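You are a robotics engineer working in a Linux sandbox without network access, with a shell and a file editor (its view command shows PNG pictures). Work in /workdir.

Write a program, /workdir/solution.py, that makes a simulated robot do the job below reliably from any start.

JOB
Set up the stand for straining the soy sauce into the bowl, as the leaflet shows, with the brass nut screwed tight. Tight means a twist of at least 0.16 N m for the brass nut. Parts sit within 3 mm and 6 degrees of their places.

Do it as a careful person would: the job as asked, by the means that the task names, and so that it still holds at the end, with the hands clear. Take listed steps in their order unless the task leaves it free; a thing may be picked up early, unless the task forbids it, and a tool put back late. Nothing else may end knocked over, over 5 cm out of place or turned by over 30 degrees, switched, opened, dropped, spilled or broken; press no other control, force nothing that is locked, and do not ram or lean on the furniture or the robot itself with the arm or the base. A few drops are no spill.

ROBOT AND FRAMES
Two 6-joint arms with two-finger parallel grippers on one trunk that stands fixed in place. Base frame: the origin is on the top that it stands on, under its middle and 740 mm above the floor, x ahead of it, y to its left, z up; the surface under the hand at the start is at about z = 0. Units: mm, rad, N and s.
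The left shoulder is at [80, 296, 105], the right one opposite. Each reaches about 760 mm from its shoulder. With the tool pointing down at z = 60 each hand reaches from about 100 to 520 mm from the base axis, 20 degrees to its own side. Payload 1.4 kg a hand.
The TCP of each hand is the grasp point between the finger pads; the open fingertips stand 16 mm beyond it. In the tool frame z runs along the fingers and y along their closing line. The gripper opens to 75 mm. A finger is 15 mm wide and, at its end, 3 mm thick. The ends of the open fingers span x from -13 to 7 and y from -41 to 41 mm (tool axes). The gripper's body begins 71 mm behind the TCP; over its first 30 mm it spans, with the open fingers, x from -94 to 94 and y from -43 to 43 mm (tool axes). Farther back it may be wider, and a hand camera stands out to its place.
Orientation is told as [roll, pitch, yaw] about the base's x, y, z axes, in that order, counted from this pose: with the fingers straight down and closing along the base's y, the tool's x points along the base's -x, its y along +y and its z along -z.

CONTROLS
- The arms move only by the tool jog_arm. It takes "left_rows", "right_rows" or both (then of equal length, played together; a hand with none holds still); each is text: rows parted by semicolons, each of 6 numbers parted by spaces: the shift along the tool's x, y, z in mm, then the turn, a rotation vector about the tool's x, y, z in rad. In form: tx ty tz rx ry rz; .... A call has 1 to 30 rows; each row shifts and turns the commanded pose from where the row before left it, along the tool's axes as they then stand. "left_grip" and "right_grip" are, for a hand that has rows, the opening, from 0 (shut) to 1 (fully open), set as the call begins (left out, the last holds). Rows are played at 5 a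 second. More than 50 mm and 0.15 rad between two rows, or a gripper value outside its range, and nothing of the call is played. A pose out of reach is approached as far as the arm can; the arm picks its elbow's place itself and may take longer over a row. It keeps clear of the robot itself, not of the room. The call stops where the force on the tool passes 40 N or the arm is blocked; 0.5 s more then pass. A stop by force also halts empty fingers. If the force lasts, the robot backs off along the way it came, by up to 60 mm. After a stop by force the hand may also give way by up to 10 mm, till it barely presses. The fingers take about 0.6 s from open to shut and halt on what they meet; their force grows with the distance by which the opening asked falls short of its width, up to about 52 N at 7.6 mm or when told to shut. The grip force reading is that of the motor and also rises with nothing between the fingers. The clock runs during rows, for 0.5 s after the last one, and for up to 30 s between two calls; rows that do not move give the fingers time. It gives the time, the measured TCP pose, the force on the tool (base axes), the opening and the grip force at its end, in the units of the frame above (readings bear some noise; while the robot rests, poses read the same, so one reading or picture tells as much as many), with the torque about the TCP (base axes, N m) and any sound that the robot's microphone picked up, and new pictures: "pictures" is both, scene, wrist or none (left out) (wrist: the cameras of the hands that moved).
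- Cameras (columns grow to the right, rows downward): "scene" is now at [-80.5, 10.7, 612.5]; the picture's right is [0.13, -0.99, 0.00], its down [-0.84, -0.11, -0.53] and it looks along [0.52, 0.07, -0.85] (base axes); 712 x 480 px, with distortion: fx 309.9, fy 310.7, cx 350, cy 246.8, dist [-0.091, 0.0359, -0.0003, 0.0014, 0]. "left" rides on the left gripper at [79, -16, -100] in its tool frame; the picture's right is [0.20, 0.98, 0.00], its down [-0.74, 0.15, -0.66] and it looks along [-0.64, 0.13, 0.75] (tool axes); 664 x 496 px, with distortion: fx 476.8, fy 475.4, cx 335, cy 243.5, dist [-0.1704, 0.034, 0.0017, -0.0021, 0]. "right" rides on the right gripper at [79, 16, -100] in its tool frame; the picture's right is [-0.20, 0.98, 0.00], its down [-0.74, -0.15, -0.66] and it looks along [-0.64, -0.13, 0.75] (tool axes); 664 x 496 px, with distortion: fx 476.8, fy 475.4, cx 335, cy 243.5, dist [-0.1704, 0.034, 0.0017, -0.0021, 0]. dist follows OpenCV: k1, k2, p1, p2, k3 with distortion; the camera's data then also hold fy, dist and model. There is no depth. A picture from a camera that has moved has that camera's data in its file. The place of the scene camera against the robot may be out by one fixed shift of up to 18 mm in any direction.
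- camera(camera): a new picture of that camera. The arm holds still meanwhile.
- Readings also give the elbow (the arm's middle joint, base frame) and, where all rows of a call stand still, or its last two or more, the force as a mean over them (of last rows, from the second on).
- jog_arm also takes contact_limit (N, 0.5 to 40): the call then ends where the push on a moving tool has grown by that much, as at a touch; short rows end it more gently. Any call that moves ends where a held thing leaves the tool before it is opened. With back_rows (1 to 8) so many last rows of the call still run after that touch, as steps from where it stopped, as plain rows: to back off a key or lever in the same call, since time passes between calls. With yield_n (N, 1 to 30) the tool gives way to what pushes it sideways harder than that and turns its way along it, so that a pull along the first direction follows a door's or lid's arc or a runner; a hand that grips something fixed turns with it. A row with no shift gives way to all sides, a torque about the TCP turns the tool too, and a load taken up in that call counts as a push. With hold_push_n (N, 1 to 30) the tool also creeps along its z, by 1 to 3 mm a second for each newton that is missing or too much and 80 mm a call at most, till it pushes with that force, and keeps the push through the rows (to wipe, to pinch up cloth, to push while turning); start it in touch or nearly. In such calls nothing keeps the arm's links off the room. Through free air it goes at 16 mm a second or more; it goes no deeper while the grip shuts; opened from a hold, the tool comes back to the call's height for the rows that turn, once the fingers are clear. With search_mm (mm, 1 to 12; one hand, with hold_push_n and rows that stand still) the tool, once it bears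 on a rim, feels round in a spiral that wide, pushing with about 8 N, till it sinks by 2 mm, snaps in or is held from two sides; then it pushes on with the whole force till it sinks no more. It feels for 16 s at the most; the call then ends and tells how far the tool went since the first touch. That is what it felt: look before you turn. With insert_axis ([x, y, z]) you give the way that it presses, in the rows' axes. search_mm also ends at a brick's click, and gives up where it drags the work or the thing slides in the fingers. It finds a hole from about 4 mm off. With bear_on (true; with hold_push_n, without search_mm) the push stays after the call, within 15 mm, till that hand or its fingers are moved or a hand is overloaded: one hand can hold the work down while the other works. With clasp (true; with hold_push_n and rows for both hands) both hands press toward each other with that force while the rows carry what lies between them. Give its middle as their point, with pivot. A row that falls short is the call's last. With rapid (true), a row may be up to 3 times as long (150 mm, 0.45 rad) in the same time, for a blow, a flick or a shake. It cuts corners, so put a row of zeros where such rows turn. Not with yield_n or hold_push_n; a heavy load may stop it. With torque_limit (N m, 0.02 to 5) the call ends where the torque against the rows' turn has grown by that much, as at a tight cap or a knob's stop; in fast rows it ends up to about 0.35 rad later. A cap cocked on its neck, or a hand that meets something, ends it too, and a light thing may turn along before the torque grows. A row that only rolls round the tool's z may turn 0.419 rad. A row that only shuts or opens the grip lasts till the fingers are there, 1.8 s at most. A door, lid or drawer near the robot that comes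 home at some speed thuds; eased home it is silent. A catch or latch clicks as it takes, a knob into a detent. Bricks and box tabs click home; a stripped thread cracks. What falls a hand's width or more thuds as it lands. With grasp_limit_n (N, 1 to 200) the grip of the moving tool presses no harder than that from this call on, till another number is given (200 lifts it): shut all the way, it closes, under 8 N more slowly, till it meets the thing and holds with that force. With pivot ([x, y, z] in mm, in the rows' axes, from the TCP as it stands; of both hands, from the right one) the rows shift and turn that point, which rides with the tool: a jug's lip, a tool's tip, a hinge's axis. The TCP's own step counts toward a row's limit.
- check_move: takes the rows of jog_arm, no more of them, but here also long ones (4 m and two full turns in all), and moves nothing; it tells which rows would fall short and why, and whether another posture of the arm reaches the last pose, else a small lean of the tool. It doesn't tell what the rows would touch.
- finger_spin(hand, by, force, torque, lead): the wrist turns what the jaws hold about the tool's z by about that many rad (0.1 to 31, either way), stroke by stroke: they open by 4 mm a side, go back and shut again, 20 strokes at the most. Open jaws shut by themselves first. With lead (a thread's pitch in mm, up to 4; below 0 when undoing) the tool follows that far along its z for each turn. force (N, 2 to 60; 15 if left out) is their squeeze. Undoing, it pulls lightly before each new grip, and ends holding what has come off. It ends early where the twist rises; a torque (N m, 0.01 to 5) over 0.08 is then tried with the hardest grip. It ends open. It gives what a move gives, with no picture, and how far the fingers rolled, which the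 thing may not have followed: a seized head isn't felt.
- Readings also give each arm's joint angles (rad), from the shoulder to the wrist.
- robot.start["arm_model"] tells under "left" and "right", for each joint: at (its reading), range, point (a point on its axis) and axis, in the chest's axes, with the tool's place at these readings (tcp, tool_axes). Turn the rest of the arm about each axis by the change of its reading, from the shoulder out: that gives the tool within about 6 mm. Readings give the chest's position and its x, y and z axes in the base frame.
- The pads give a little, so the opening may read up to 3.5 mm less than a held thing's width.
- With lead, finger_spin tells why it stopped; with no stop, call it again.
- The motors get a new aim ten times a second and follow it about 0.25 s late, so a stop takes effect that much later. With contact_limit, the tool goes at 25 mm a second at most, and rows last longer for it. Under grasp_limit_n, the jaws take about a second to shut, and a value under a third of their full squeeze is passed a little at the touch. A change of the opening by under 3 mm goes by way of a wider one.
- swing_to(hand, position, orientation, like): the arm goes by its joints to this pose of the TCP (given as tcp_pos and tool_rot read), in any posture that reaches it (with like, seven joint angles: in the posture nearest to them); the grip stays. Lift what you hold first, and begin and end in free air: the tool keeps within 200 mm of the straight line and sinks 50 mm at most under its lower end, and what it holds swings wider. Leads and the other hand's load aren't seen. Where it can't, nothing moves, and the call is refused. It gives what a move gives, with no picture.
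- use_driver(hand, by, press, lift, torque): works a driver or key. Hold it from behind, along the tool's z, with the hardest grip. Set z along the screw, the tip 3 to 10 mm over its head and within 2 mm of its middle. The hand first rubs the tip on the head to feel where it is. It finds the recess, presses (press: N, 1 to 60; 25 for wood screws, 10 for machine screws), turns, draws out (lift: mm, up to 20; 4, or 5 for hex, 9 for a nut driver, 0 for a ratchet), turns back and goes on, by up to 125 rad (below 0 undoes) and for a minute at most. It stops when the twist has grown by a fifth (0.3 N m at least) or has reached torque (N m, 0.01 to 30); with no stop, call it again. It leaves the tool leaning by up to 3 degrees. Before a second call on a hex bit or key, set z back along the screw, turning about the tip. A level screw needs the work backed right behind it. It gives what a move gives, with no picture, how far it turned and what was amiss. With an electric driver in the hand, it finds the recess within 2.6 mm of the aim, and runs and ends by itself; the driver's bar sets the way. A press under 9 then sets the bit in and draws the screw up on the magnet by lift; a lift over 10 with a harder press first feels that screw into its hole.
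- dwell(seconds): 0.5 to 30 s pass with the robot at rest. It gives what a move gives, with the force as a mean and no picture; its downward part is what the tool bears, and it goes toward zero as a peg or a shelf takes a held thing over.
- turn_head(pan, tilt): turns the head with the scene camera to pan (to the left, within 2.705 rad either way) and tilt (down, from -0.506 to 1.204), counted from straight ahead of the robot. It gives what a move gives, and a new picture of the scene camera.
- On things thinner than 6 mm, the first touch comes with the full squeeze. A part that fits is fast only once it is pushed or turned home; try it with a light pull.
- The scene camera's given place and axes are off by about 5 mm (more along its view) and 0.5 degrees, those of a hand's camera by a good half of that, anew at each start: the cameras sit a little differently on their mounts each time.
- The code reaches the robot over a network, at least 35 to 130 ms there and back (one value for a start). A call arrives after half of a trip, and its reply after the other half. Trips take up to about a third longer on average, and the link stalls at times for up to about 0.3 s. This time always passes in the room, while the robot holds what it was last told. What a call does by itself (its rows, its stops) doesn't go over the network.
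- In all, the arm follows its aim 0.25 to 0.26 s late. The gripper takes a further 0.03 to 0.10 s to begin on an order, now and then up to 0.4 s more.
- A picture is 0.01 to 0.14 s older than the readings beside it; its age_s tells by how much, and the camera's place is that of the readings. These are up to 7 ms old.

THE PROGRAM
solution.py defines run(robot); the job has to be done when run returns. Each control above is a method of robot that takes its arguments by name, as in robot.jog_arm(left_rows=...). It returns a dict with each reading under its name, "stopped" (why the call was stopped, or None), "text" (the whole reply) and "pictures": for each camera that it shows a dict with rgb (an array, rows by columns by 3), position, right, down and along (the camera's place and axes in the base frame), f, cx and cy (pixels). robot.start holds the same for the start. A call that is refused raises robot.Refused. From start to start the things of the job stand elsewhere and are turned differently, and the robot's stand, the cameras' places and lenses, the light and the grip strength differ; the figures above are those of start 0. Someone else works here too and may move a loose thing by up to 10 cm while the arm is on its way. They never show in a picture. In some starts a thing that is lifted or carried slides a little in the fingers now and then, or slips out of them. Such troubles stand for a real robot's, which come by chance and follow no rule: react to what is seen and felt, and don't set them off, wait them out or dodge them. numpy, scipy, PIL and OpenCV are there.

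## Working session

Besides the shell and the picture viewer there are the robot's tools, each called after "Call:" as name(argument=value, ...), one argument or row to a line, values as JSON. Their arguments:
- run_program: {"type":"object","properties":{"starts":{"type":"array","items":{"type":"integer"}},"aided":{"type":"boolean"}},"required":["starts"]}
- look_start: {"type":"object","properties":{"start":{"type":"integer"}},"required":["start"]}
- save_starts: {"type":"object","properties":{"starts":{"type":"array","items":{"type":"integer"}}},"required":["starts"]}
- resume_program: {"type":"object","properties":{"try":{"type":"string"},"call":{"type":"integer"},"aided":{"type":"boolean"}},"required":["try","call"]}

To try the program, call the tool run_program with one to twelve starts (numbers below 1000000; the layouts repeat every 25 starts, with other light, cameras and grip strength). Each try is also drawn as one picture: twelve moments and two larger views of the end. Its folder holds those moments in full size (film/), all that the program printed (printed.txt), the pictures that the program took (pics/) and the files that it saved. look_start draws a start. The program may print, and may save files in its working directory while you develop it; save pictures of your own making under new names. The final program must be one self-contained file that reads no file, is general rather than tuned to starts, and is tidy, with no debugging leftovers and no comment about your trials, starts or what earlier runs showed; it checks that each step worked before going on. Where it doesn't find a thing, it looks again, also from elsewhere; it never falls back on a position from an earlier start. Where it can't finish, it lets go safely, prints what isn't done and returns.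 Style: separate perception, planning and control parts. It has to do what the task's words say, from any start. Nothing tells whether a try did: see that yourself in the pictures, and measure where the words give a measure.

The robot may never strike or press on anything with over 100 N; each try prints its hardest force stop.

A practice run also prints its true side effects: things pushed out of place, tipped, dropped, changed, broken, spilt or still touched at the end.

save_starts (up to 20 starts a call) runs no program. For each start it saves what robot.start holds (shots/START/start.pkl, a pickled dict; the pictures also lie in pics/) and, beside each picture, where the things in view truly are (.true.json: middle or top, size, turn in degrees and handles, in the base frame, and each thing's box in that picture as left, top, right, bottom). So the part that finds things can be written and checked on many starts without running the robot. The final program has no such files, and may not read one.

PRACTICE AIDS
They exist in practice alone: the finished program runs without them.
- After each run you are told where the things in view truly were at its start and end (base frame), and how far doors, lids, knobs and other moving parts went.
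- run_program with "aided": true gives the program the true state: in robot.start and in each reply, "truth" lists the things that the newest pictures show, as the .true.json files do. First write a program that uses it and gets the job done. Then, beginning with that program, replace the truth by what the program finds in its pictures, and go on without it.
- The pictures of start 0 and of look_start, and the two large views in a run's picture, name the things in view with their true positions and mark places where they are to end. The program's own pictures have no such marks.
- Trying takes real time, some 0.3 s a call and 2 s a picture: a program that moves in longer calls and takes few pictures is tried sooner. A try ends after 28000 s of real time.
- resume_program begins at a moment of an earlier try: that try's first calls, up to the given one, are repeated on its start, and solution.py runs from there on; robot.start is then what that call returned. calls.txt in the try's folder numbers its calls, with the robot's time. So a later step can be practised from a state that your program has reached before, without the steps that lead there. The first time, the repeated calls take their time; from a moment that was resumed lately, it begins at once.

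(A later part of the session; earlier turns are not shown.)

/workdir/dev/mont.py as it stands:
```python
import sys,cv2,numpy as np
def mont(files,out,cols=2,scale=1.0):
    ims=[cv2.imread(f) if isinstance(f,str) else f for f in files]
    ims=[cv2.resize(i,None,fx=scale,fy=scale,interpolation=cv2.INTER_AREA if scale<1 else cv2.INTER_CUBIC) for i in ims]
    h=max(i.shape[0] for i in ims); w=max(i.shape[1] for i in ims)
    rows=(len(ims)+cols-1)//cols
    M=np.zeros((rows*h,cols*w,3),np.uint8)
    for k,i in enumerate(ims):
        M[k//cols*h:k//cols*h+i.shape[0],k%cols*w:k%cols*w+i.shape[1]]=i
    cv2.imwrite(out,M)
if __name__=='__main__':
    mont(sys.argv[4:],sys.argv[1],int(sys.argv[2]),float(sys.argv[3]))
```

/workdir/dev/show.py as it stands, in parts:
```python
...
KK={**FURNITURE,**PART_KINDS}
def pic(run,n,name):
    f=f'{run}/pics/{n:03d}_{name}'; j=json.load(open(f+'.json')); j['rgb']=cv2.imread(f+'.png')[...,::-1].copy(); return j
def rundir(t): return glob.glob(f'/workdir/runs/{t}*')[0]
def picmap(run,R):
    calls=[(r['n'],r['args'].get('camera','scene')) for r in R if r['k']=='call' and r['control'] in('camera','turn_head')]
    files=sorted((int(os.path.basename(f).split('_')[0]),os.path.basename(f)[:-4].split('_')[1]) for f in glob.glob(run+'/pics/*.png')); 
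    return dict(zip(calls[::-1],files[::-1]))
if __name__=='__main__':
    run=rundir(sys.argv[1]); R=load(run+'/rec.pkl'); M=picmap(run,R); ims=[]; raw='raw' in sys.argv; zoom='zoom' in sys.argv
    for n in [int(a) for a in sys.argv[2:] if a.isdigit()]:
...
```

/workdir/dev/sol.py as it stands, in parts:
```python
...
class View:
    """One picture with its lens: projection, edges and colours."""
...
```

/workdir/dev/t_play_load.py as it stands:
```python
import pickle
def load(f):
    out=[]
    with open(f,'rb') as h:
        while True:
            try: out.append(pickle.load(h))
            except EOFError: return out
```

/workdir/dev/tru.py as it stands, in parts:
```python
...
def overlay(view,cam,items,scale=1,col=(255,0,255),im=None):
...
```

View /workdir/view/m1.png

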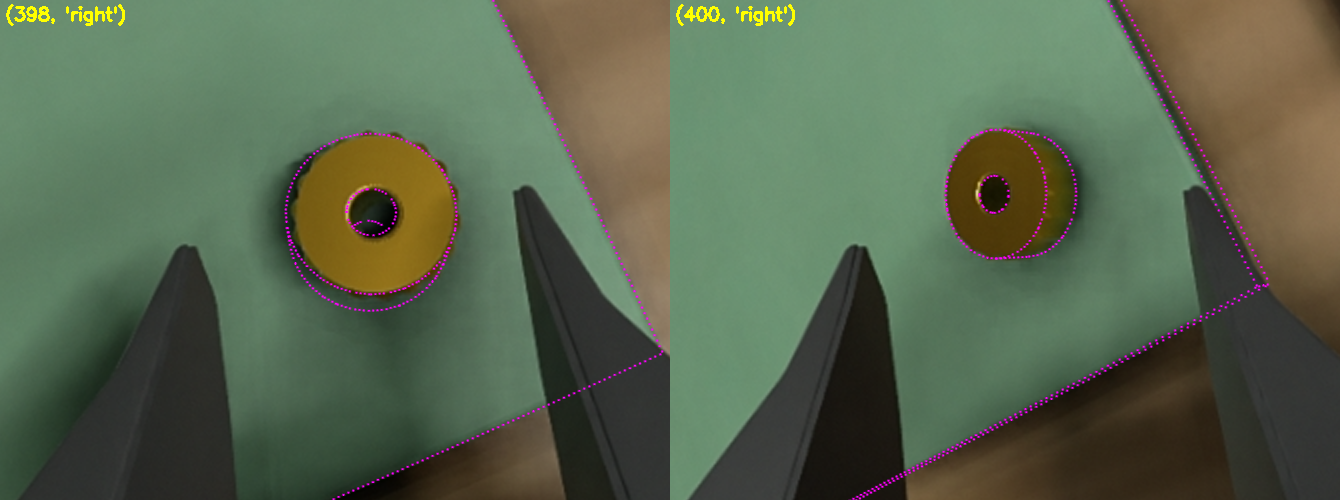

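```bash
cd /workdir; grep -v "  reg" runs/024_start108/log.txt | cut -c1-170 | awk '/===== cup/{f=1} /DONE cup/{f=0} f' | grep -v -E "trim|SLIP|swoop" | head -150
```

```text
[571 1188s] ===== cup
[572 1192s] opening right 75.0 -> 75.0 0.0
[574 1200s] travel right 2 [-1.55, 0.07, 2.26, 1.17, 0.68, 0.96] short [  4.3 -13.4  -8.2  -5.3  -2.1  -4.5]
[576 1203s] glide right [ 18.3   6.1 -19.1] err [ -1.5  -0.5   1.3 -10.2  -3.5  -8.9] F [-1.5, -3.2, -0.8] 75.0
[578 1205s] glide right [ 14.6   7.7 -15.3] err [ 1.8 -0.1  0.5 -3.9 -3.  -1.9] F [-0.9, 0.1, 2.2] 75.0
[583 1211s] opening right 0.0 -> 56.8 24.5
[584 1213s] glide right [ 0.  0. 30.] err [ 1.1 -0.8 -1.7 -3.1 -0.2 -9.8] F [-2.2, -0.8, -3.3] 56.8
[585 1213s] hold cup True tcp [ 3.  -0.5 42.2] z [-0.68, 0.18, -0.71] | off [ 267.2  -85.2 -111.5] [-8.5 -8.9] yaw -837
[586 1219s] travel right 3 [-0.12, -0.25, 1.94, 1.26, 0.77, 1.78] short [  7.3  -2.1   9.6 -14.9  -7.4   8.7]
[587 1219s] hold cup True tcp [ 3.  -0.4 42.3] z [-0.68, 0.17, -0.71] | off [ 2.7 -0.1 42.9] [4.5 3.3] yaw 8
[588 1222s] opening left 75.0 -> 74.8 0.1
[589 1227s] travel left 2 [-1.15, -0.03, 2.38, -0.57, 0.14, 1.85] short [-8.1 -3.7  6.7 -5.8 -9.1 -8.7]
[589 1227s] aim left [ 325.5 -172.6  173.7] dir [-0.14, -0.95, -0.27] range 221
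[590 1227s] hold cup True tcp [ 6.2 -1.4 39.5] z [-0.73, 0.19, -0.66] | off [ 2.6  0.1 45.4] [-70.1  25.3] yaw 4
[592 1237s] travel left 2 [-0.69, 0.2, 2.04, -0.33, -0.91, -1.26] short [  8.8  -0.6   9.2 -18.4  -1.9 -12.6]
[592 1237s] aim left [ 325.5 -172.6  173.7] dir [0.61, -0.75, -0.26] range 219
[593 1237s] hold cup True tcp [ 4.9 -1.  39.9] z [-0.71, 0.18, -0.68] | off [ 2.9  0.5 45.4] [-46.5  13.6] yaw 0
[593 1237s] LINEUP (0, 0)
[596 1241s] hold cup True tcp [ 4.1 -0.7 39.9] z [-0.71, 0.19, -0.68] | off [-0.3  1.1 31.7] [-5.3 -3.9] yaw 11
[599 1248s] hold cup True tcp [ 4.  -0.7 39.6] z [-0.71, 0.18, -0.68] | off [ 0.7  0.7 31. ] [ 0.1 -8.4] yaw -0
[602 1254s] RELOCATE cup True [ 0.   0.1  0.   0.5  0.4 -9.2]
[602 1254s] hold cup True tcp [ 4.  -0.7 39.6] z [-0.72, 0.18, -0.67] | off [-0.3 -0.4 30.5] [-0.9  2.5] yaw -2
[605 1261s] hold cup True tcp [ 3.7 -0.6 40.9] z [-0.69, 0.19, -0.7] | off [-1.2 -1.5 20.9] [38.   8.8] yaw 6
[606 1267s] glide right [  1.5   0.2 -21.7] err [-1.2 -0.3  3.1  8.6 -3.7 -4.7] F [2.0, -4.0, 3.8] 56.8
[608 1267s] hold cup True tcp [ 4.2 -0.8 39.9] z [-0.72, 0.18, -0.67] | off [1.5 0.3 3.1] [-39.7 -23.3] yaw -8
[610 1277s] WIGGLE 2.5 [ 0.2 -0.5  0.8 41.3 20.3  3. ]
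[612 1277s] hold cup True tcp [ 4.3 -0.7 39.6] z [-0.72, 0.18, -0.67] | off [-0.1 -0.5  4.1] [ 2.2 -0. ] yaw 1
[614 1287s] WIGGLE 4.5 [-0.5 -1.3 -0.2 -2.2 -9.8 -2.3]
[616 1287s] hold cup True tcp [ 3.4 -0.5 39.9] z [-0.72, 0.18, -0.67] | off [ 0.5 -0.2  3.7] [ -6.8 -15.8] yaw 5
[618 1297s] WIGGLE 7.0 [-0.1 -0.2  0.3  6.1  7.   3. ]
[620 1297s] hold cup True tcp [ 4.  -0.7 39.7] z [-0.72, 0.18, -0.67] | off [ 0.6 -0.6  4. ] [-0.4 -2.1] yaw 5
[621 1302s] glide right [ 0.8  0.5 -4.9] err [-0.7  2.   5.1 14.9 -5.3 -1.5] F [1.4, -4.4, 3.8] 56.8
[623 1302s] hold cup True tcp [ 4.  -0.6 39.9] z [-0.72, 0.18, -0.67] | off [-0.1 -0.4  4. ] [24.7 -1.4] yaw 6
[625 1312s] WIGGLE 4.5 [ -0.2  -0.6   0.2 -29.3  -5.3  -7. ]
[627 1312s] hold cup True tcp [ 3.7 -0.5 39.9] z [-0.72, 0.18, -0.67] | off [ 0.7 -0.6  3.8] [-9.3 -8.2] yaw 0
[629 1322s] WIGGLE 7.0 [-0.  -1.4 -0.3  6.2  1.1 -0.3]
[631 1322s] hold cup True tcp [ 4.  -0.6 39.9] z [-0.72, 0.18, -0.67] | off [ 0.2 -0.5  3.7] [-0.9 -5.4] yaw -3
[631 1322s] LINEUP (0, 0)
[632 1327s] glide right [ 0.2  0.2 30.3] err [-0.8 -1.3  0.4  0.7  2.6 -1.4] F [-3.0, 2.2, -3.0] 56.8
[635 1330s] hold cup True tcp [ 4.1 -0.7 40.3] z [-0.71, 0.18, -0.68] | off [-0.4 -0.5 33. ] [18.   9.7] yaw -9
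[638 1336s] hold cup True tcp [ 4.  -0.6 39.7] z [-0.72, 0.18, -0.67] | off [ 1.1 -0.6 30. ] [-12.9  -7.7] yaw 5
[641 1341s] hold cup True tcp [ 4.6 -0.8 39.6] z [-0.72, 0.18, -0.67] | off [-1.1 -0.5 30.8] [-0.5  9.1] yaw -2
[644 1348s] hold cup True tcp [ 4.1 -0.7 39.5] z [-0.72, 0.18, -0.67] | off [ 1.1  0.5 29.8] [-10.7 -11. ] yaw 1
[647 1355s] hold cup True tcp [ 3.1 -0.4 41.7] z [-0.69, 0.18, -0.71] | off [-1.7 -0.2 17.8] [ 65.  -15.9] yaw 21
[648 1362s] glide right [  1.    0.9 -18.5] err [-0.5 -0.9  3.1  9.3  1.  -3.6] F [3.3, -3.7, 3.1] 56.8
[650 1362s] hold cup True tcp [ 4.  -0.7 39.8] z [-0.72, 0.18, -0.67] | off [-0.2 -0.4  4.4] [-41.2  14.6] yaw -19
[652 1371s] WIGGLE 2.5 [ -0.5  -3.4  -0.3  38.2 -14.6  20.9]
[654 1371s] hold cup True tcp [ 4.3 -0.7 39.7] z [-0.72, 0.18, -0.67] | off [ 0.5 -0.8  4.1] [-3.6  0.8] yaw 4
[656 1381s] WIGGLE 4.5 [ -0.6  -0.3  -0.1  -2.  -12.2  -4.3]
[658 1381s] hold cup True tcp [ 3.8 -0.6 40. ] z [-0.72, 0.18, -0.67] | off [ 0.6 -0.4  3.6] [ -3.2 -13. ] yaw -2
[660 1391s] WIGGLE 7.0 [-0.3  0.6 -0.3 -3.6 -3.9 10.8]
[662 1391s] hold cup True tcp [ 3.8 -0.6 39.8] z [-0.72, 0.18, -0.67] | off [ 0.8 -0.5  3.4] [-11.7 -14.4] yaw 14
[663 1396s] glide right [ 1.1  0.3 -4.4] err [-0.1  1.8  5.2 24.5 -5.1 -2.1] F [0.0, 0.0, 3.7] 56.8
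[665 1396s] hold cup True tcp [ 4.5 -0.8 39.9] z [-0.72, 0.18, -0.67] | off [-1.3 -0.1  3.8] [36.1 -4.5] yaw 11
[667 1406s] WIGGLE 4.5 [ -0.8   0.2  -0.1 -41.7   0.7  -6.4]
[669 1406s] hold cup True tcp [ 3.8 -0.6 39.6] z [-0.72, 0.17, -0.67] | off [ 0.7 -0.1  3.8] [-8.4 -8.7] yaw -8
[671 1417s] WIGGLE 7.0 [ -0.   -1.   -0.1  -0.2 -11.1  13.4]
[673 1417s] hold cup True tcp [ 3.8 -0.6 39.8] z [-0.73, 0.18, -0.67] | off [0.8 0.1 3.5] [-12.9 -16.2] yaw 9
[673 1417s] LINEUP (1.5, 0)
[674 1423s] glide right [-0.   0.5 30.5] err [-1.   0.3 -0.4  1.1 15.3 -8.2] F [-1.6, 1.0, -3.0] 56.8
[677 1425s] hold cup True tcp [ 4.1 -0.7 40.2] z [-0.71, 0.18, -0.68] | off [-4.1 -0.5 34.3] [25.5  4.1] yaw -6
[680 1431s] hold cup True tcp [ 4.1 -0.7 39.5] z [-0.72, 0.18, -0.67] | off [ 0.2  2.1 30.7] [-14.   -7.2] yaw -4
[683 1437s] hold cup True tcp [ 3.6 -0.4 40.5] z [-0.7, 0.19, -0.69] | off [ 0.8  0.2 21. ] [26.5 -0.3] yaw 4
[684 1443s] glide right [  0.2   1.7 -21.9] err [ 0.  -0.1  3.6  7.5 -4.8 -5.2] F [3.1, -4.0, 3.4] 56.8
[686 1443s] hold cup True tcp [ 4.  -0.6 39.9] z [-0.72, 0.18, -0.67] | off [1.3 1.2 3.4] [-30.3 -13.7] yaw -10
[688 1453s] WIGGLE 2.5 [-0.5 -2.1  0.  32.2  4.8 10.2]
[690 1453s] hold cup True tcp [ 4.3 -0.6 40.1] z [-0.73, 0.16, -0.67] | off [0.6 0.2 3.6] [ 0.1 -8.3] yaw -26
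[692 1463s] WIGGLE 4.5 [ 0.1 -0.9 -0.1 -5.5 -2.  31.1]
[694 1463s] hold cup True tcp [ 4.1 -0.6 39.9] z [-0.73, 0.16, -0.67] | off [0.9 0.3 3.6] [ -5.4 -11.5] yaw 9
[696 1473s] WIGGLE 7.0 [-0.2  0.6  0.1  4.9  5.   1.1]
[698 1473s] hold cup True tcp [ 4.3 -0.6 39.9] z [-0.73, 0.16, -0.67] | off [0.3 0.  3.7] [-1.6 -5.6] yaw 10
[699 1478s] glide right [ 0.3  0.1 -4.7] err [ 0.8  0.3  4.7  8.1 -2.2 -0.4] F [2.0, -2.0, 3.0] 56.9
[701 1478s] hold cup True tcp [ 4.6 -0.7 39.6] z [-0.73, 0.16, -0.67] | off [-0.9  0.9  4. ] [ 8.9 -3.9] yaw -2
[703 1488s] WIGGLE 4.5 [-0.7 -0.3 -0.  -7.8 -0.4  8.3]
[705 1488s] hold cup True tcp [ 5.  -0.8 39.6] z [-0.73, 0.16, -0.66] | off [-0.3  0.2  4.2] [-3.7 -0.9] yaw 2
[707 1498s] WIGGLE 7.0 [ -0.6   0.8  -0.4   0.9 -11.9  12.3]
[709 1498s] hold cup True tcp [ 4.1 -0.6 40. ] z [-0.72, 0.16, -0.67] | off [0.3 0.4 3.6] [  8.6 -10.8] yaw 26
[709 1498s] LINEUP (-1.5, 0)
[710 1504s] glide right [-0.7  0.8 30.5] err [ 0.2 -1.1 -1.1 -1.4  8.1 -3.6] F [-0.1, -0.1, -3.8] 56.9
[713 1506s] hold cup True tcp [ 4.8 -0.7 40.1] z [-0.72, 0.16, -0.68] | off [-1.9 -1.2 33.1] [11.1  5.7] yaw -16
[716 1512s] hold cup True tcp [ 4.9 -0.7 38.7] z [-0.73, 0.16, -0.67] | off [ 1.6 -1.9 31.5] [-17.2  -2.1] yaw 6
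[719 1518s] hold cup True tcp [ 4.2 -0.5 40.4] z [-0.72, 0.16, -0.67] | off [ 1.  -1.7 28.3] [ 7.6 -5.6] yaw 3
[722 1525s] hold cup True tcp [ 4.6 -0.7 39.6] z [-0.73, 0.16, -0.67] | off [-0.3 -1.8 29.2] [-6.3  8.5] yaw -8
[725 1532s] hold cup True tcp [ 3.3 -0.3 42.1] z [-0.69, 0.15, -0.71] | off [-2.  -0.8 17.8] [ 63.1 -10.3] yaw 5
[726 1539s] glide right [  1.6   0.5 -18.5] err [ 0.2  1.6  2.9 11.2  2.6 -1.7] F [3.0, -3.4, 2.4] 56.9
[728 1539s] hold cup True tcp [ 4.5 -0.7 40.1] z [-0.73, 0.16, -0.67] | off [-0.3  0.7  3.8] [-47.9  10.1] yaw 1
[730 1550s] WIGGLE 2.5 [-1.4 -0.9 -0.  46.6 -9.3  0.8]
[732 1550s] hold cup True tcp [ 4.5 -0.7 40. ] z [-0.73, 0.15, -0.67] | off [-0.6 -0.1  3.9] [-0.2 -1.6] yaw -5
[734 1560s] WIGGLE 4.5 [-0.2 -0.1 -0.1 -7.7 -5.6  7. ]
[736 1560s] hold cup True tcp [ 4.5 -0.7 39.7] z [-0.73, 0.15, -0.67] | off [0.  0.1 3.8] [-11.2  -6.7] yaw 3
[738 1571s] WIGGLE 7.0 [ 0.1  1.1 -0.1  0.7  2.8  5.1]
[740 1571s] hold cup True tcp [ 4.7 -0.7 39.7] z [-0.73, 0.16, -0.67] | off [-0.6  0.2  3.8] [-10.3  -3.8] yaw 9
[741 1576s] glide right [ 0.  -1.  -4.9] err [ 0.8  1.3  5.2 18.5 -4.4 -2.5] F [2.8, -2.7, 3.4] 56.9
[743 1576s] hold cup True tcp [ 4.3 -0.6 40.1] z [-0.73, 0.16, -0.67] | off [-1.5  0.6  4. ] [24.6 -1.1] yaw 19
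[745 1587s] WIGGLE 4.5 [ -1.1  -0.1  -0.1 -33.   -1.8 -21.8]
[747 1587s] hold cup True tcp [ 4.2 -0.6 40.1] z [-0.73, 0.16, -0.67] | off [-0.  -0.   3.7] [-5.7 -1.2] yaw -13
[749 1597s] WIGGLE 7.0 [-0.3  0.8 -0.3 -6.3 -7.4 17. ]
[751 1597s] hold cup True tcp [ 4.2 -0.6 39.9] z [-0.73, 0.16, -0.67] | off [0.1 0.2 3.4] [-17.5  -7. ] yaw 4
[751 1597s] LINEUP (0, 1.5)
[752 1604s] glide right [-0.5 -0.5 30.5] err [ 0.4  1.2  1.8 -0.4 -5.2  2.6] F [-4.3, 3.3, -3.1] 56.9
[755 1606s] hold cup True tcp [ 4.2 -0.6 40.3] z [-0.72, 0.16, -0.68] | off [-5.   0.1 34.5] [17.1 -4.6] yaw -15
[758 1612s] hold cup True tcp [ 4.1 -0.6 39.2] z [-0.72, 0.15, -0.67] | off [-2.5  1.2 31.3] [-10.2 -10.1] yaw -2
[761 1619s] RELOCATE cup False [ 0. -0.  0.  0.  0.  0.]
[761 1619s] hold cup True tcp [ 4.3 -0.6 39.8] z [-0.72, 0.16, -0.67] | off [-2.7 -1.1 29.6] [2.7 9.1] yaw 12
[764 1626s] hold cup True tcp [ 4.1 -0.5 40. ] z [-0.72, 0.16, -0.68] | off [-0.6 -0.  31.2] [ 4.4 -5.5] yaw -11
[767 1633s] RELOCATE cup True [-1.  -0.4 -0.7 -6.3 29.4  5.7]
[767 1633s] hold cup True tcp [ 3.7 -0.3 41.4] z [-0.68, 0.18, -0.71] | off [-2.  -1.7 18.2] [49.5 26.5] yaw 10
[768 1640s] glide right [  1.   -0.1 -18.9] err [ 0.3  0.8  2.7 18.2  9.1  2.8] F [2.4, -4.1, 3.8] 56.9
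[770 1640s] hold cup True tcp [ 4.6 -0.7 39.6] z [-0.73, 0.16, -0.67] | off [0.9 1.4 3.3] [-40.1 -11.5] yaw -6
[772 1650s] WIGGLE 2.5 [-0.9 -1.8  0.1 43.2  6.2 10.5]
[774 1650s] hold cup True tcp [ 4.  -0.6 39.8] z [-0.73, 0.16, -0.67] | off [0.3 0.1 3.5] [-1.8 -6.1] yaw 7
[776 1661s] WIGGLE 4.5 [-0.3  2.5 -0.1 13.4  4.1  4. ]
[778 1661s] hold cup True tcp [ 4.2 -0.6 39.5] z [-0.73, 0.16, -0.67] | off [-0.2 -0.2  3.9] [15.3  3.6] yaw 26
[780 1672s] WIGGLE 7.0 [  0.1   0.3  -0.1 -17.9  -6.8 -18.3]
[782 1672s] hold cup True tcp [ 4.4 -0.7 39.7] z [-0.73, 0.15, -0.67] | off [-0.6  0.5  3.7] [-5.6 -9.6] yaw 1
[783 1677s] glide right [ 0.  -0.9 -4.7] err [  0.5   1.2   5.2   8.3 -12.9   6.8] F [-0.9, 0.0, 3.3] 56.9
[785 1677s] hold cup True tcp [ 4.3 -0.7 39.7] z [-0.73, 0.15, -0.67] | off [-1.5  0.9  3.7] [ 13.2 -14.3] yaw 11
[787 1688s] WIGGLE 4.5 [ -1.2  -0.4  -0.1 -11.1   8.6  -2.1]
[789 1688s] hold cup True tcp [ 4.2 -0.6 40. ] z [-0.72, 0.16, -0.67] | off [-0.2 -0.1  3.4] [11.   0.4] yaw 3
[791 1698s] WIGGLE 7.0 [  0.2  -1.9  -0.4 -10.9  -9.3   0.7]
[793 1698s] hold cup True tcp [ 4.  -0.6 39.8] z [-0.73, 0.15, -0.67] | off [0.4 0.2 3.2] [-12.3 -11.5] yaw 1
[793 1698s] LINEUP (0, -1.5)
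[794 1704s] glide right [-0.4 -0.1 30.8] err [-0.9  0.1  1.2  2.6  4.1  4.8] F [-3.5, 4.0, -3.4] 56.9
[797 1707s] hold cup True tcp [ 4.2 -0.6 40.2] z [-0.72, 0.16, -0.68] | off [ 1.   0.6 32.4] [14.1  8.5] yaw -8
[800 1714s] hold cup True tcp [ 4.3 -0.7 39.8] z [-0.72, 0.16, -0.67] | off [ 0.3 -1.  31.4] [-9.1  1.3] yaw 9
[803 1720s] hold cup True tcp [ 4.2 -0.7 39.8] z [-0.73, 0.15, -0.67] | off [ 2.3 -0.2 30.1] [ -1.8 -11.3] yaw 3
[806 1728s] hold cup True tcp [ 3.2 -0.3 42.3] z [-0.69, 0.15, -0.71] | off [ 0.2 -0.8 16.8] [57.9  5.3] yaw -6
[807 1734s] glide right [  0.9   2.5 -17.5] err [ 0.4 -0.2  2.6 14.2  6.5 -1.6] F [3.3, -3.9, 3.0] 56.9
[809 1734s] hold cup True tcp [ 4.1 -0.6 40.1] z [-0.73, 0.15, -0.66] | off [1.8 1.  3.8] [-49.2   6.8] yaw -4
[811 1744s] WIGGLE 2.5 [-1.7  0.1 -0.4 51.2 -9.3  4.3]
[813 1744s] hold cup True tcp [ 4.2 -0.7 40. ] z [-0.73, 0.15, -0.67] | off [ 0.  -0.4  3.9] [6.1 3.2] yaw 10
[815 1754s] WIGGLE 4.5 [  0.4  -1.   -0.3  -1.4  -5.9 -11.6]
[817 1754s] hold cup True tcp [ 4.2 -0.6 40.1] z [-0.73, 0.16, -0.67] | off [-0.1 -0.2  3.7] [4.5 0.8] yaw 2
[819 1764s] WIGGLE 7.0 [ -0.2  -1.   -0.7  -2.9 -11.8   2.8]
[821 1764s] hold cup True tcp [ 3.9 -0.5 40.1] z [-0.73, 0.15, -0.67] | off [0.5 0.1 3.2] [  0.6 -11.6] yaw 0
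[822 1770s] glide right [ 0.5  0.5 -4.2] err [ -0.8   0.3   4.2   4.3 -14.2   1.1] F [-0.3, -0.8, 5.0] 56.8
[824 1770s] hold cup True tcp [ 4.1 -0.6 40.2] z [-0.73, 0.15, -0.67] | off [0.1 0.2 3.2] [  3.2 -13.3] yaw -0
[826 1780s] WIGGLE 4.5 [-0.1  1.8  0.3 -0.5  6.7  5.3]
[828 1780s] hold cup True tcp [ 4.6 -0.8 39.8] z [-0.73, 0.16, -0.66] | off [-0.9  0.4  3.6] [ 1.3 -5.7] yaw 5
[830 1790s] WIGGLE 7.0 [ 0.2 -0.2 -0.1 -0.2 -3.4 -0.7]
[832 1790s] hold cup True tcp [ 4.3 -0.7 39.7] z [-0.73, 0.16, -0.67] | off [-0.2  0.4  3.3] [ 7.2 -9.6] yaw 17
[832 1790s] SETBACK it would not go onto its seat
[833 1796s] opening right 0.0 -> 56.8 29.6
[834 1796s] hold cup True tcp [ 3.2 -0.3 42.7] z [-0.69, 0.15, -0.71] | off [-2.1  0.6  1.2] [ 67.9 -16. ] yaw 12
[835 1800s] glide right [ 0.  0. 40.] err [ 0.4  0.6  1.5  0.8 -3.   1.6] F [-3.6, 0.8, -3.1] 56.8
[836 1802s] travel right 2 [-0.1, -0.24, 1.93, 1.26, 0.77, 1.77] short [ -4.1  -5.5  -4.7   0.5  -2.3 -13.8]
[837 1802s] hold cup True tcp [ 3.2 -0.3 42.7] z [-0.69, 0.15, -0.71] | off [-0.5 -0.5 36.7] [ 1.8 17.6] yaw -8
[838 1805s] opening left 75.0 -> 74.8 0.0
[839 1807s] travel left 2 [-0.62, 0.41, 1.67, 0.1, -1.21, -0.94] short [  3.    2.4  11.1 -18.7  -5.6 -12.1]
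[839 1807s] aim left [ 325.7 -169.9  173.8] dir [0.4, -0.88, -0.25] range 219
```

```bash
cd /workdir/dev; grep -E "^\[(587|590|593|595|596|615|616|834) " ../runs/024_start108/log.txt | cut -c1-290; python3 show.py 024_start108 590 593 615 616
```

```text
[587 1219s] SLIP nut
[587 1219s] SLIP spacer
[587 1219s] SLIP post
[587 1219s]   reg (587, 'right') [ 0.1  0.6  0.5 -1.2  0.1  0.2] 1.8s base:0.83 green b:0.92 blue bo:0.83 nut:0.63 lower a:0.92 upper a:0.87 cup:0.71  held [ -0.4  -0.4   0.3 -10.5  10.9 -24.8]
[587 1219s] hold cup True tcp [ 3.  -0.4 42.3] z [-0.68, 0.17, -0.71] | off [ 2.7 -0.1 42.9] [4.5 3.3] yaw 8
[590 1227s] SLIP funnel
[590 1227s] SLIP cup
[590 1227s]   reg (590, 'left') [-0.2 -0.   0.3 -1.2  1.1  1.7] 1.9s base:0.72 blue bo:0.72 bowl:0.77 gauze d:0.64 lower a:0.77 upper a:0.79 cup:0.75 funnel:0.59  held [  3.9  -0.4   0.9 -12.2 -62.  -20.1]
[590 1227s] hold cup True tcp [ 6.2 -1.4 39.5] z [-0.73, 0.19, -0.66] | off [ 2.6  0.1 45.4] [-70.1  25.3] yaw 4
[593 1237s] SLIP spacer
[593 1237s] SLIP nut
[593 1237s]   reg (593, 'left') [ 0.2 -1.   0.4  2.2 -1.5 -2.1] 4.2s base:0.74 blue bo:0.98 bowl:0.74 spacer:0.85 gauze d:0.56 nut:0.69 lower a:0.67 upper a:0.72 cup:0.71 funnel:0.65  held [  2.8  -0.3   0.1 -16.1 -35.4 -20.5]
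[593 1237s] hold cup True tcp [ 4.9 -1.  39.9] z [-0.71, 0.18, -0.68] | off [ 2.9  0.5 45.4] [-46.5  13.6] yaw 0
[593 1237s] LINEUP (0, 0)
[595 1241s] SLIP cup
[595 1241s]   reg (595, 'right') [ 0.  -0.5  0.7  1.3 -1.9 -1.3] 1.7s base:0.84 green b:0.91 bowl:0.79 nut:0.63 lower a:0.94 upper a:0.91 cup:0.70  held [ -0.4  -0.4   0.4 -11.7   8.5 -25.8]
[596 1241s] SLIP cup
[596 1241s]   reg (596, 'left') [-0.1  0.1  0.1 -0.4 -1.7  0.5] 1.9s base:0.72 blue bo:0.98 bowl:0.78 spacer:0.89 gauze d:0.62 nut:0.70 lower a:0.69 upper a:0.64 cup:0.66 funnel:0.65  held [  2.2  -0.4  -0.6  -9.4 -38.4 -23.3]
[596 1241s] hold cup True tcp [ 4.1 -0.7 39.9] z [-0.71, 0.19, -0.68] | off [-0.3  1.1 31.7] [-5.3 -3.9] yaw 11
[615 1287s] SLIP cup
[615 1287s] SLIP bowl
[615 1287s]   reg (615, 'right') [-0.2 -1.2  0.3 -2.3 -0.2 -1.9] 2.4s base:0.82 green b:0.94 lower a:0.83 upper a:0.94 cup:0.69  held [-2.7  0.   1.3  9.  54.2 -8.1]
[616 1287s] SLIP cup
[616 1287s] SLIP bowl
[616 1287s] SLIP post
[616 1287s]   reg (616, 'left') [-0.   0.   0.1  0.  -0.1  0. ] 1.8s base:0.71 blue bo:0.98 bowl:0.76 spacer:0.84 gauze d:0.57 nut:0.72 lower a:0.69 upper a:0.59 cup:0.73 funnel:0.68  held [ -0.5  -0.   -0.3   1.6  -7.  -19.4]
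[616 1287s] hold cup True tcp [ 3.4 -0.5 39.9] z [-0.72, 0.18, -0.67] | off [ 0.5 -0.2  3.7] [ -6.8 -15.8] yaw 5
[834 1796s] SLIP cup
[834 1796s]   reg (834, 'right') [ 0.4  0.2 -0.  -0.2  0.1  0.6] 2.0s base:0.84 green b:0.95 bowl:0.61 lower a:0.87 upper a:0.90 cup:0.67  held [ -1.8   0.1   0.7 -21.7  21.2 -11.2]
[834 1796s] hold cup True tcp [ 3.2 -0.3 42.7] z [-0.69, 0.15, -0.71] | off [-2.1  0.6  1.2] [ 67.9 -16. ] yaw 12
```

View /workdir/view/m1.png

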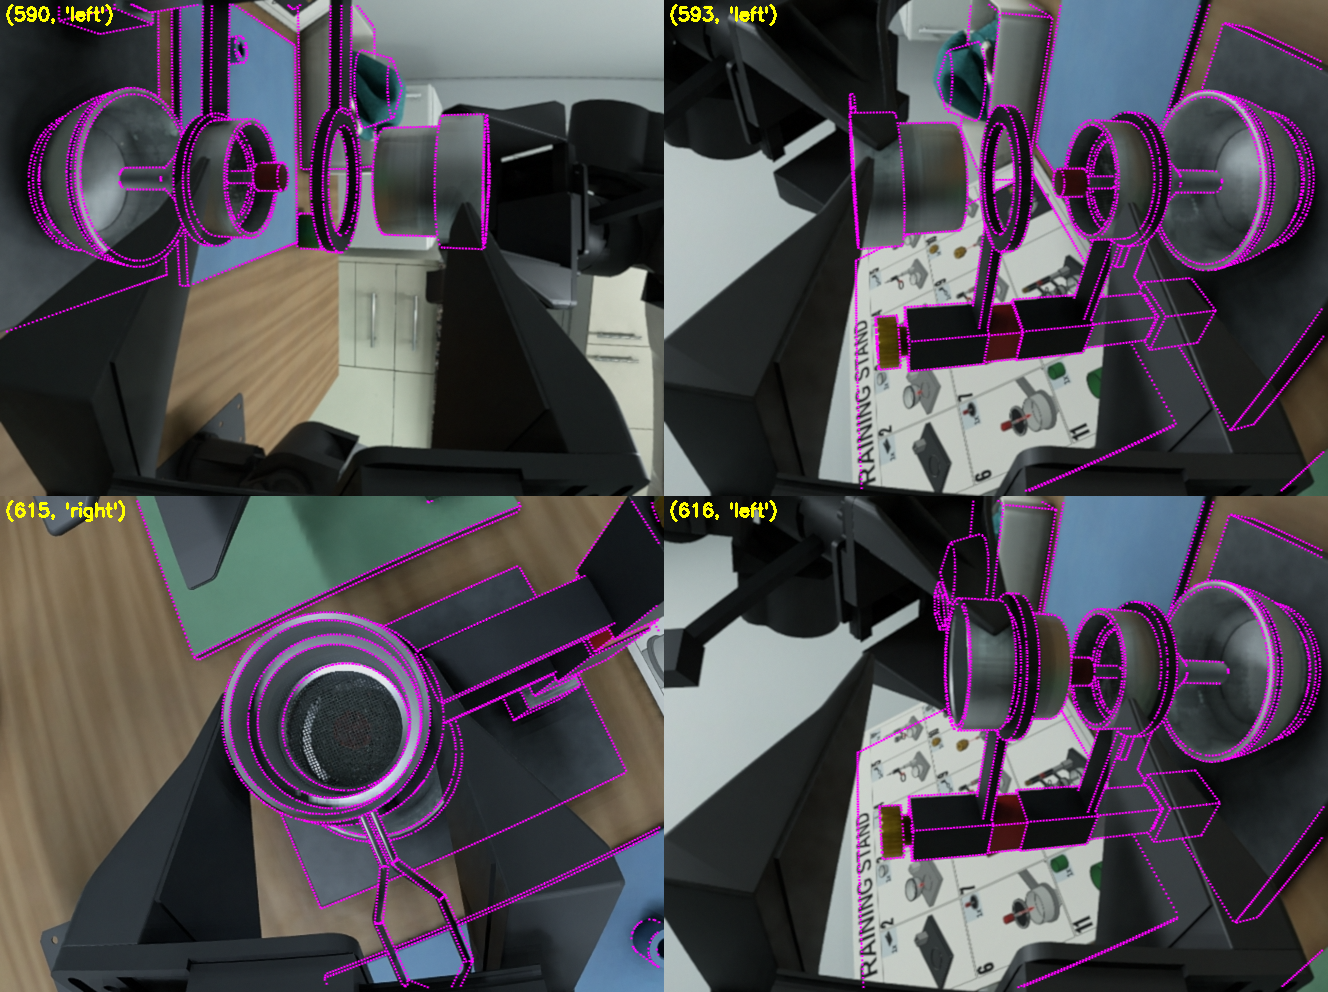

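```bash
cd /workdir/dev; cat > zoom.py <<'E'
# python3 zoom.py run x0 y0 w h scale n1 n2 ... : raw and overlay crops
from show import *
run=rundir(sys.argv[1]); R=load(run+'/rec.pkl'); M=picmap(run,R); x0,y0,w,h,sc=map(int,sys.argv[2:7]); ims=[]
for n in map(int,sys.argv[7:]):
    key=[k for k in M if k[0]==n][0]; v=View(pic(run,*M[key])); rr=[r for r in R if r['k']=='reg' and r['pic'][0]==n]
    raw=cv2.resize(v.rgb[...,::-1],None,fx=sc,fy=sc,interpolation=cv2.INTER_CUBIC); raw=(255*(raw/255.)**.6).astype(np.uint8)
    ov=overlay(v,rr[-1]['cam'],[(KK[k].solid,p) for k,p in rr[-1]['bodies']],sc)
    for im in (raw,ov):
        im=im[y0*sc:(y0+h)*sc,x0*sc:(x0+w)*sc].copy(); cv2.putText(im,str(key),(5,20),0,.6,(0,255,255),2); ims.append(im)
mont(ims,'/workdir/view/m1.png',2,1)
E
python3 zoom.py 024_start108 260 70 180 190 4 616
```

```text
(no output)
```

View /workdir/view/m1.png

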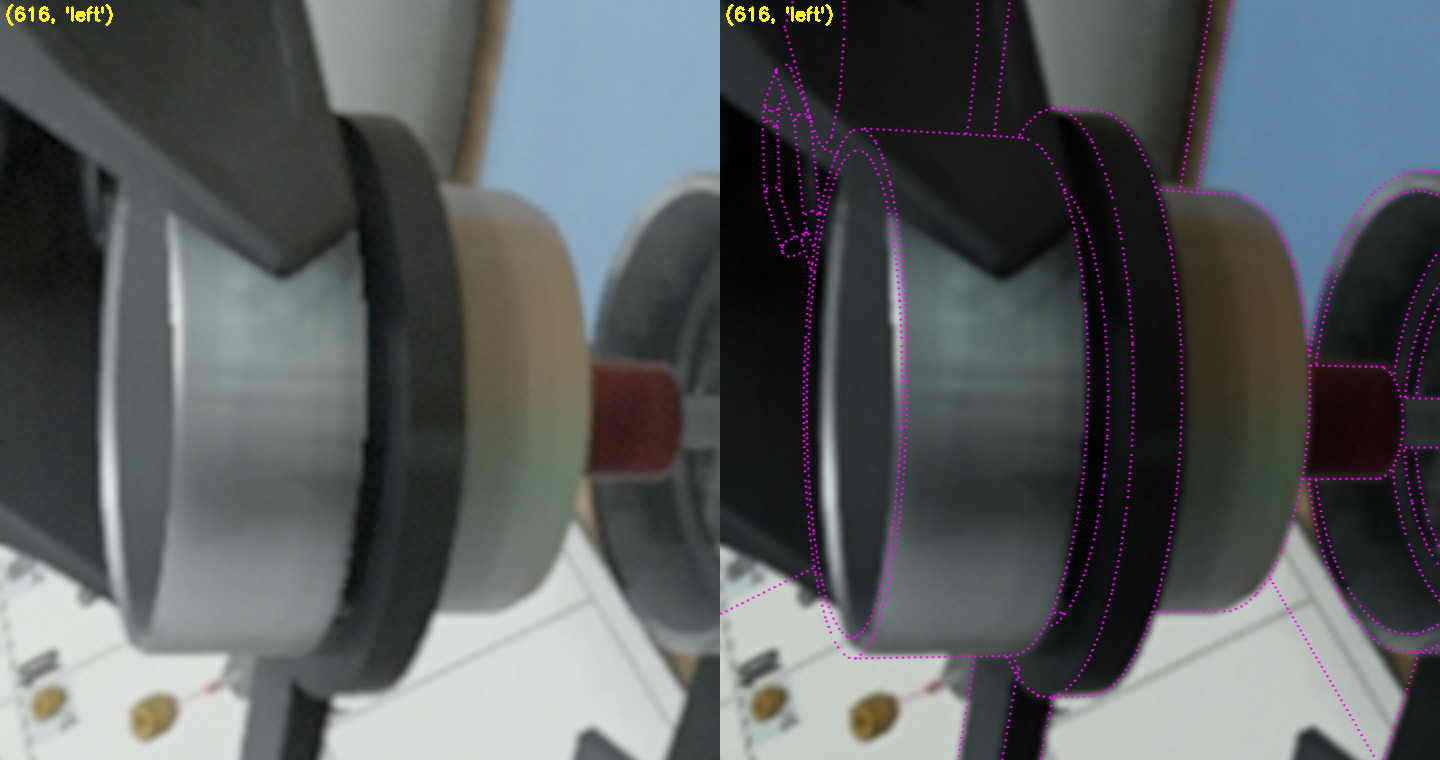

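```bash
cd /workdir/dev; cat tru.py | head -40; python3 zoom.py 024_start108 200 90 290 406 3 615 2>&1 | tail -3
```

```text
from sol import *
import pickle,glob,json,time
from mont import mont
np.set_printoptions(precision=2,suppress=True,linewidth=170)
KN={'catch bowl':BOWL,'square post':POST,'ring arm':RING_ARM,'steel funnel':FUNNEL,'gauze disc':DISC,'red spacer':SPACER,'strainer cup':CUP,'seed basket':BASKET,'brass nut':NUT,'blue board':BLUE_BOARD,'green board':GREEN_BOARD,'slate base':BASE,'washing tub':TUB,'straining stand leaflet':LEAFLET}
def survey_log(s): return pickle.load(open(glob.glob(f'/workdir/runs/01[12]_start{s}/log.pkl')[0],'rb'))
def truth(L):
    out={}
    for e in L:
        for t in e['rep'].get('truth',[]):
            if t['name'] in KN: out[(t['name'],round(t['centre'][0]/30) if t['name']=='ring arm' else 0,round(t['centre'][1]/30) if t['name']=='ring arm' else 0)]=t
    return list(out.values())
def tpose(t):
    k=KN[t['name']]; yaw=np.radians(t['yaw']+(0 if k in(CUP,TUB) else 90))
    return shift(*t['centre'])@turn(Z,yaw)@shift(*-(k.solid.middle if k not in (TUB,LEAFLET) else np.array([0,0,t['centre'][2]])))
STARTS=[s for s in range(25) if s!=17]
def overlay(view,cam,items,scale=1,col=(255,0,255),im=None):
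    if im is None: im=cv2.resize(view.rgb[...,::-1],None,fx=scale,fy=scale,interpolation=cv2.INTER_CUBIC)
    C=inverse(cam)
    for i,(s,M) in enumerate(items):
        P=s.outline(C@M,3/view.focal[0]/scale**.5)[0]; Xc=apply(C@M,P); Xc=Xc[view.shows(Xc)]
        for s2,M2 in items: Xc=Xc[~s2.hides(C@M2,Xc)]
        for u in (view.project(Xc)+.5)*scale-.5: cv2.circle(im,(int(u[0]*16),int(u[1]*16)),9,col,-1,cv2.LINE_AA,4)
    return im
```

View /workdir/view/m1.png

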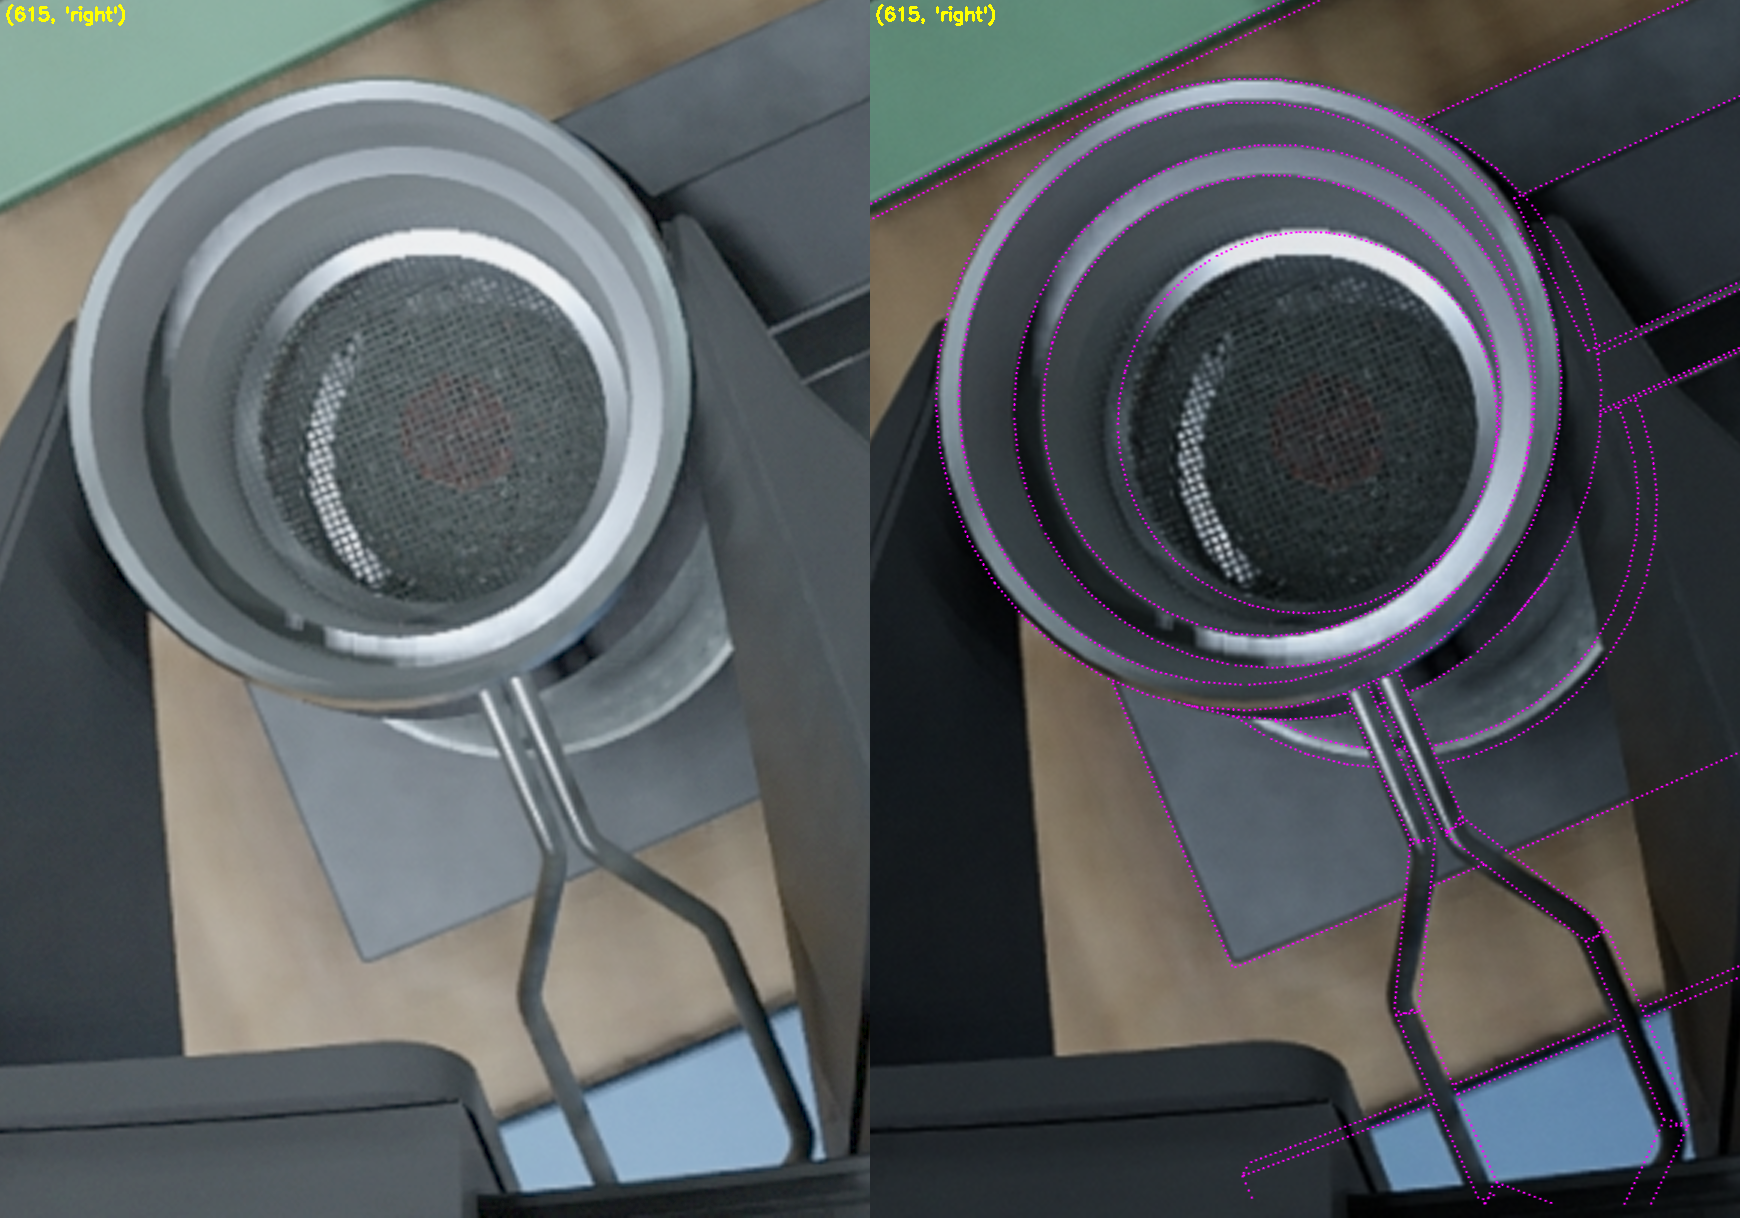

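```bash
cd /workdir/dev; cat t_nr.py; cat t_play_load.py; ls ../runs/024_start108 | head -20; du -sh ../runs; df -h /workdir | tail -1
```

```text
from show import *
run=rundir('021_start0'); R=load(run+'/rec.pkl'); M=picmap(run,R)
for n in (444,446,459,477,507,543,585,610,426,428,423,431,415,418):
    if not [k for k in M if k[0]==n]: continue
    key=[k for k in M if k[0]==n][0]; v=View(pic(run,*M[key])); rr=[r for r in R if r['k']=='reg' and r['pic'][0]==n][-1]
    C=inverse(rr['cam']); B=dict(rr['bodies']); out=[]
    for b,r,c in ((8.6,14.9,0),(8.9,14.9,0),(9.2,14.9,0),(8.9,14.9,.15),(8.9,14.9,.3)):
        S=Solid(lathe([(4.3,0),(b,0),(b,5+c),(r,5+c),(r,17-c),(4.3,17-c)], "yellow", 32))
        P=C@B['nut']; others=[(RING_ARM.solid,C@B['upper arm']),(finger_solid(rr['tools']['left'][1]),C@rr['tools']['left'][0])]
        f=Fit(v,[S],P[None],spread(3,.02),others).solve()
        e=(inverse(C@B['post'])@f.poses[0])[:3,3]; d=(inverse(B['post'])@rr['cam'])[:3,2]
        out.append(f'{f.support[0]:.2f} {e[:2]@d[:2]:5.1f} z{e[2]-194:5.1f}')
    print(n,' | '.join(out))
import pickle
def load(f):
    out=[]
    with open(f,'rb') as h:
        while True:
            try: out.append(pickle.load(h))
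            except EOFError: return out
calls.txt
ck_basket.pkl
ck_bowl.pkl
ck_cup.pkl
ck_funnel.pkl
ck_gauze.pkl
ck_lower.pkl
ck_nut.pkl
ck_post.pkl
ck_spacer.pkl
ck_survey.pkl
ck_upper.pkl
film
film.png
log.txt
pics
printed.txt
rec.pkl
solution.py
2.2G	../runs
/dev/vda        252G  3.8G   78G   5% /
```

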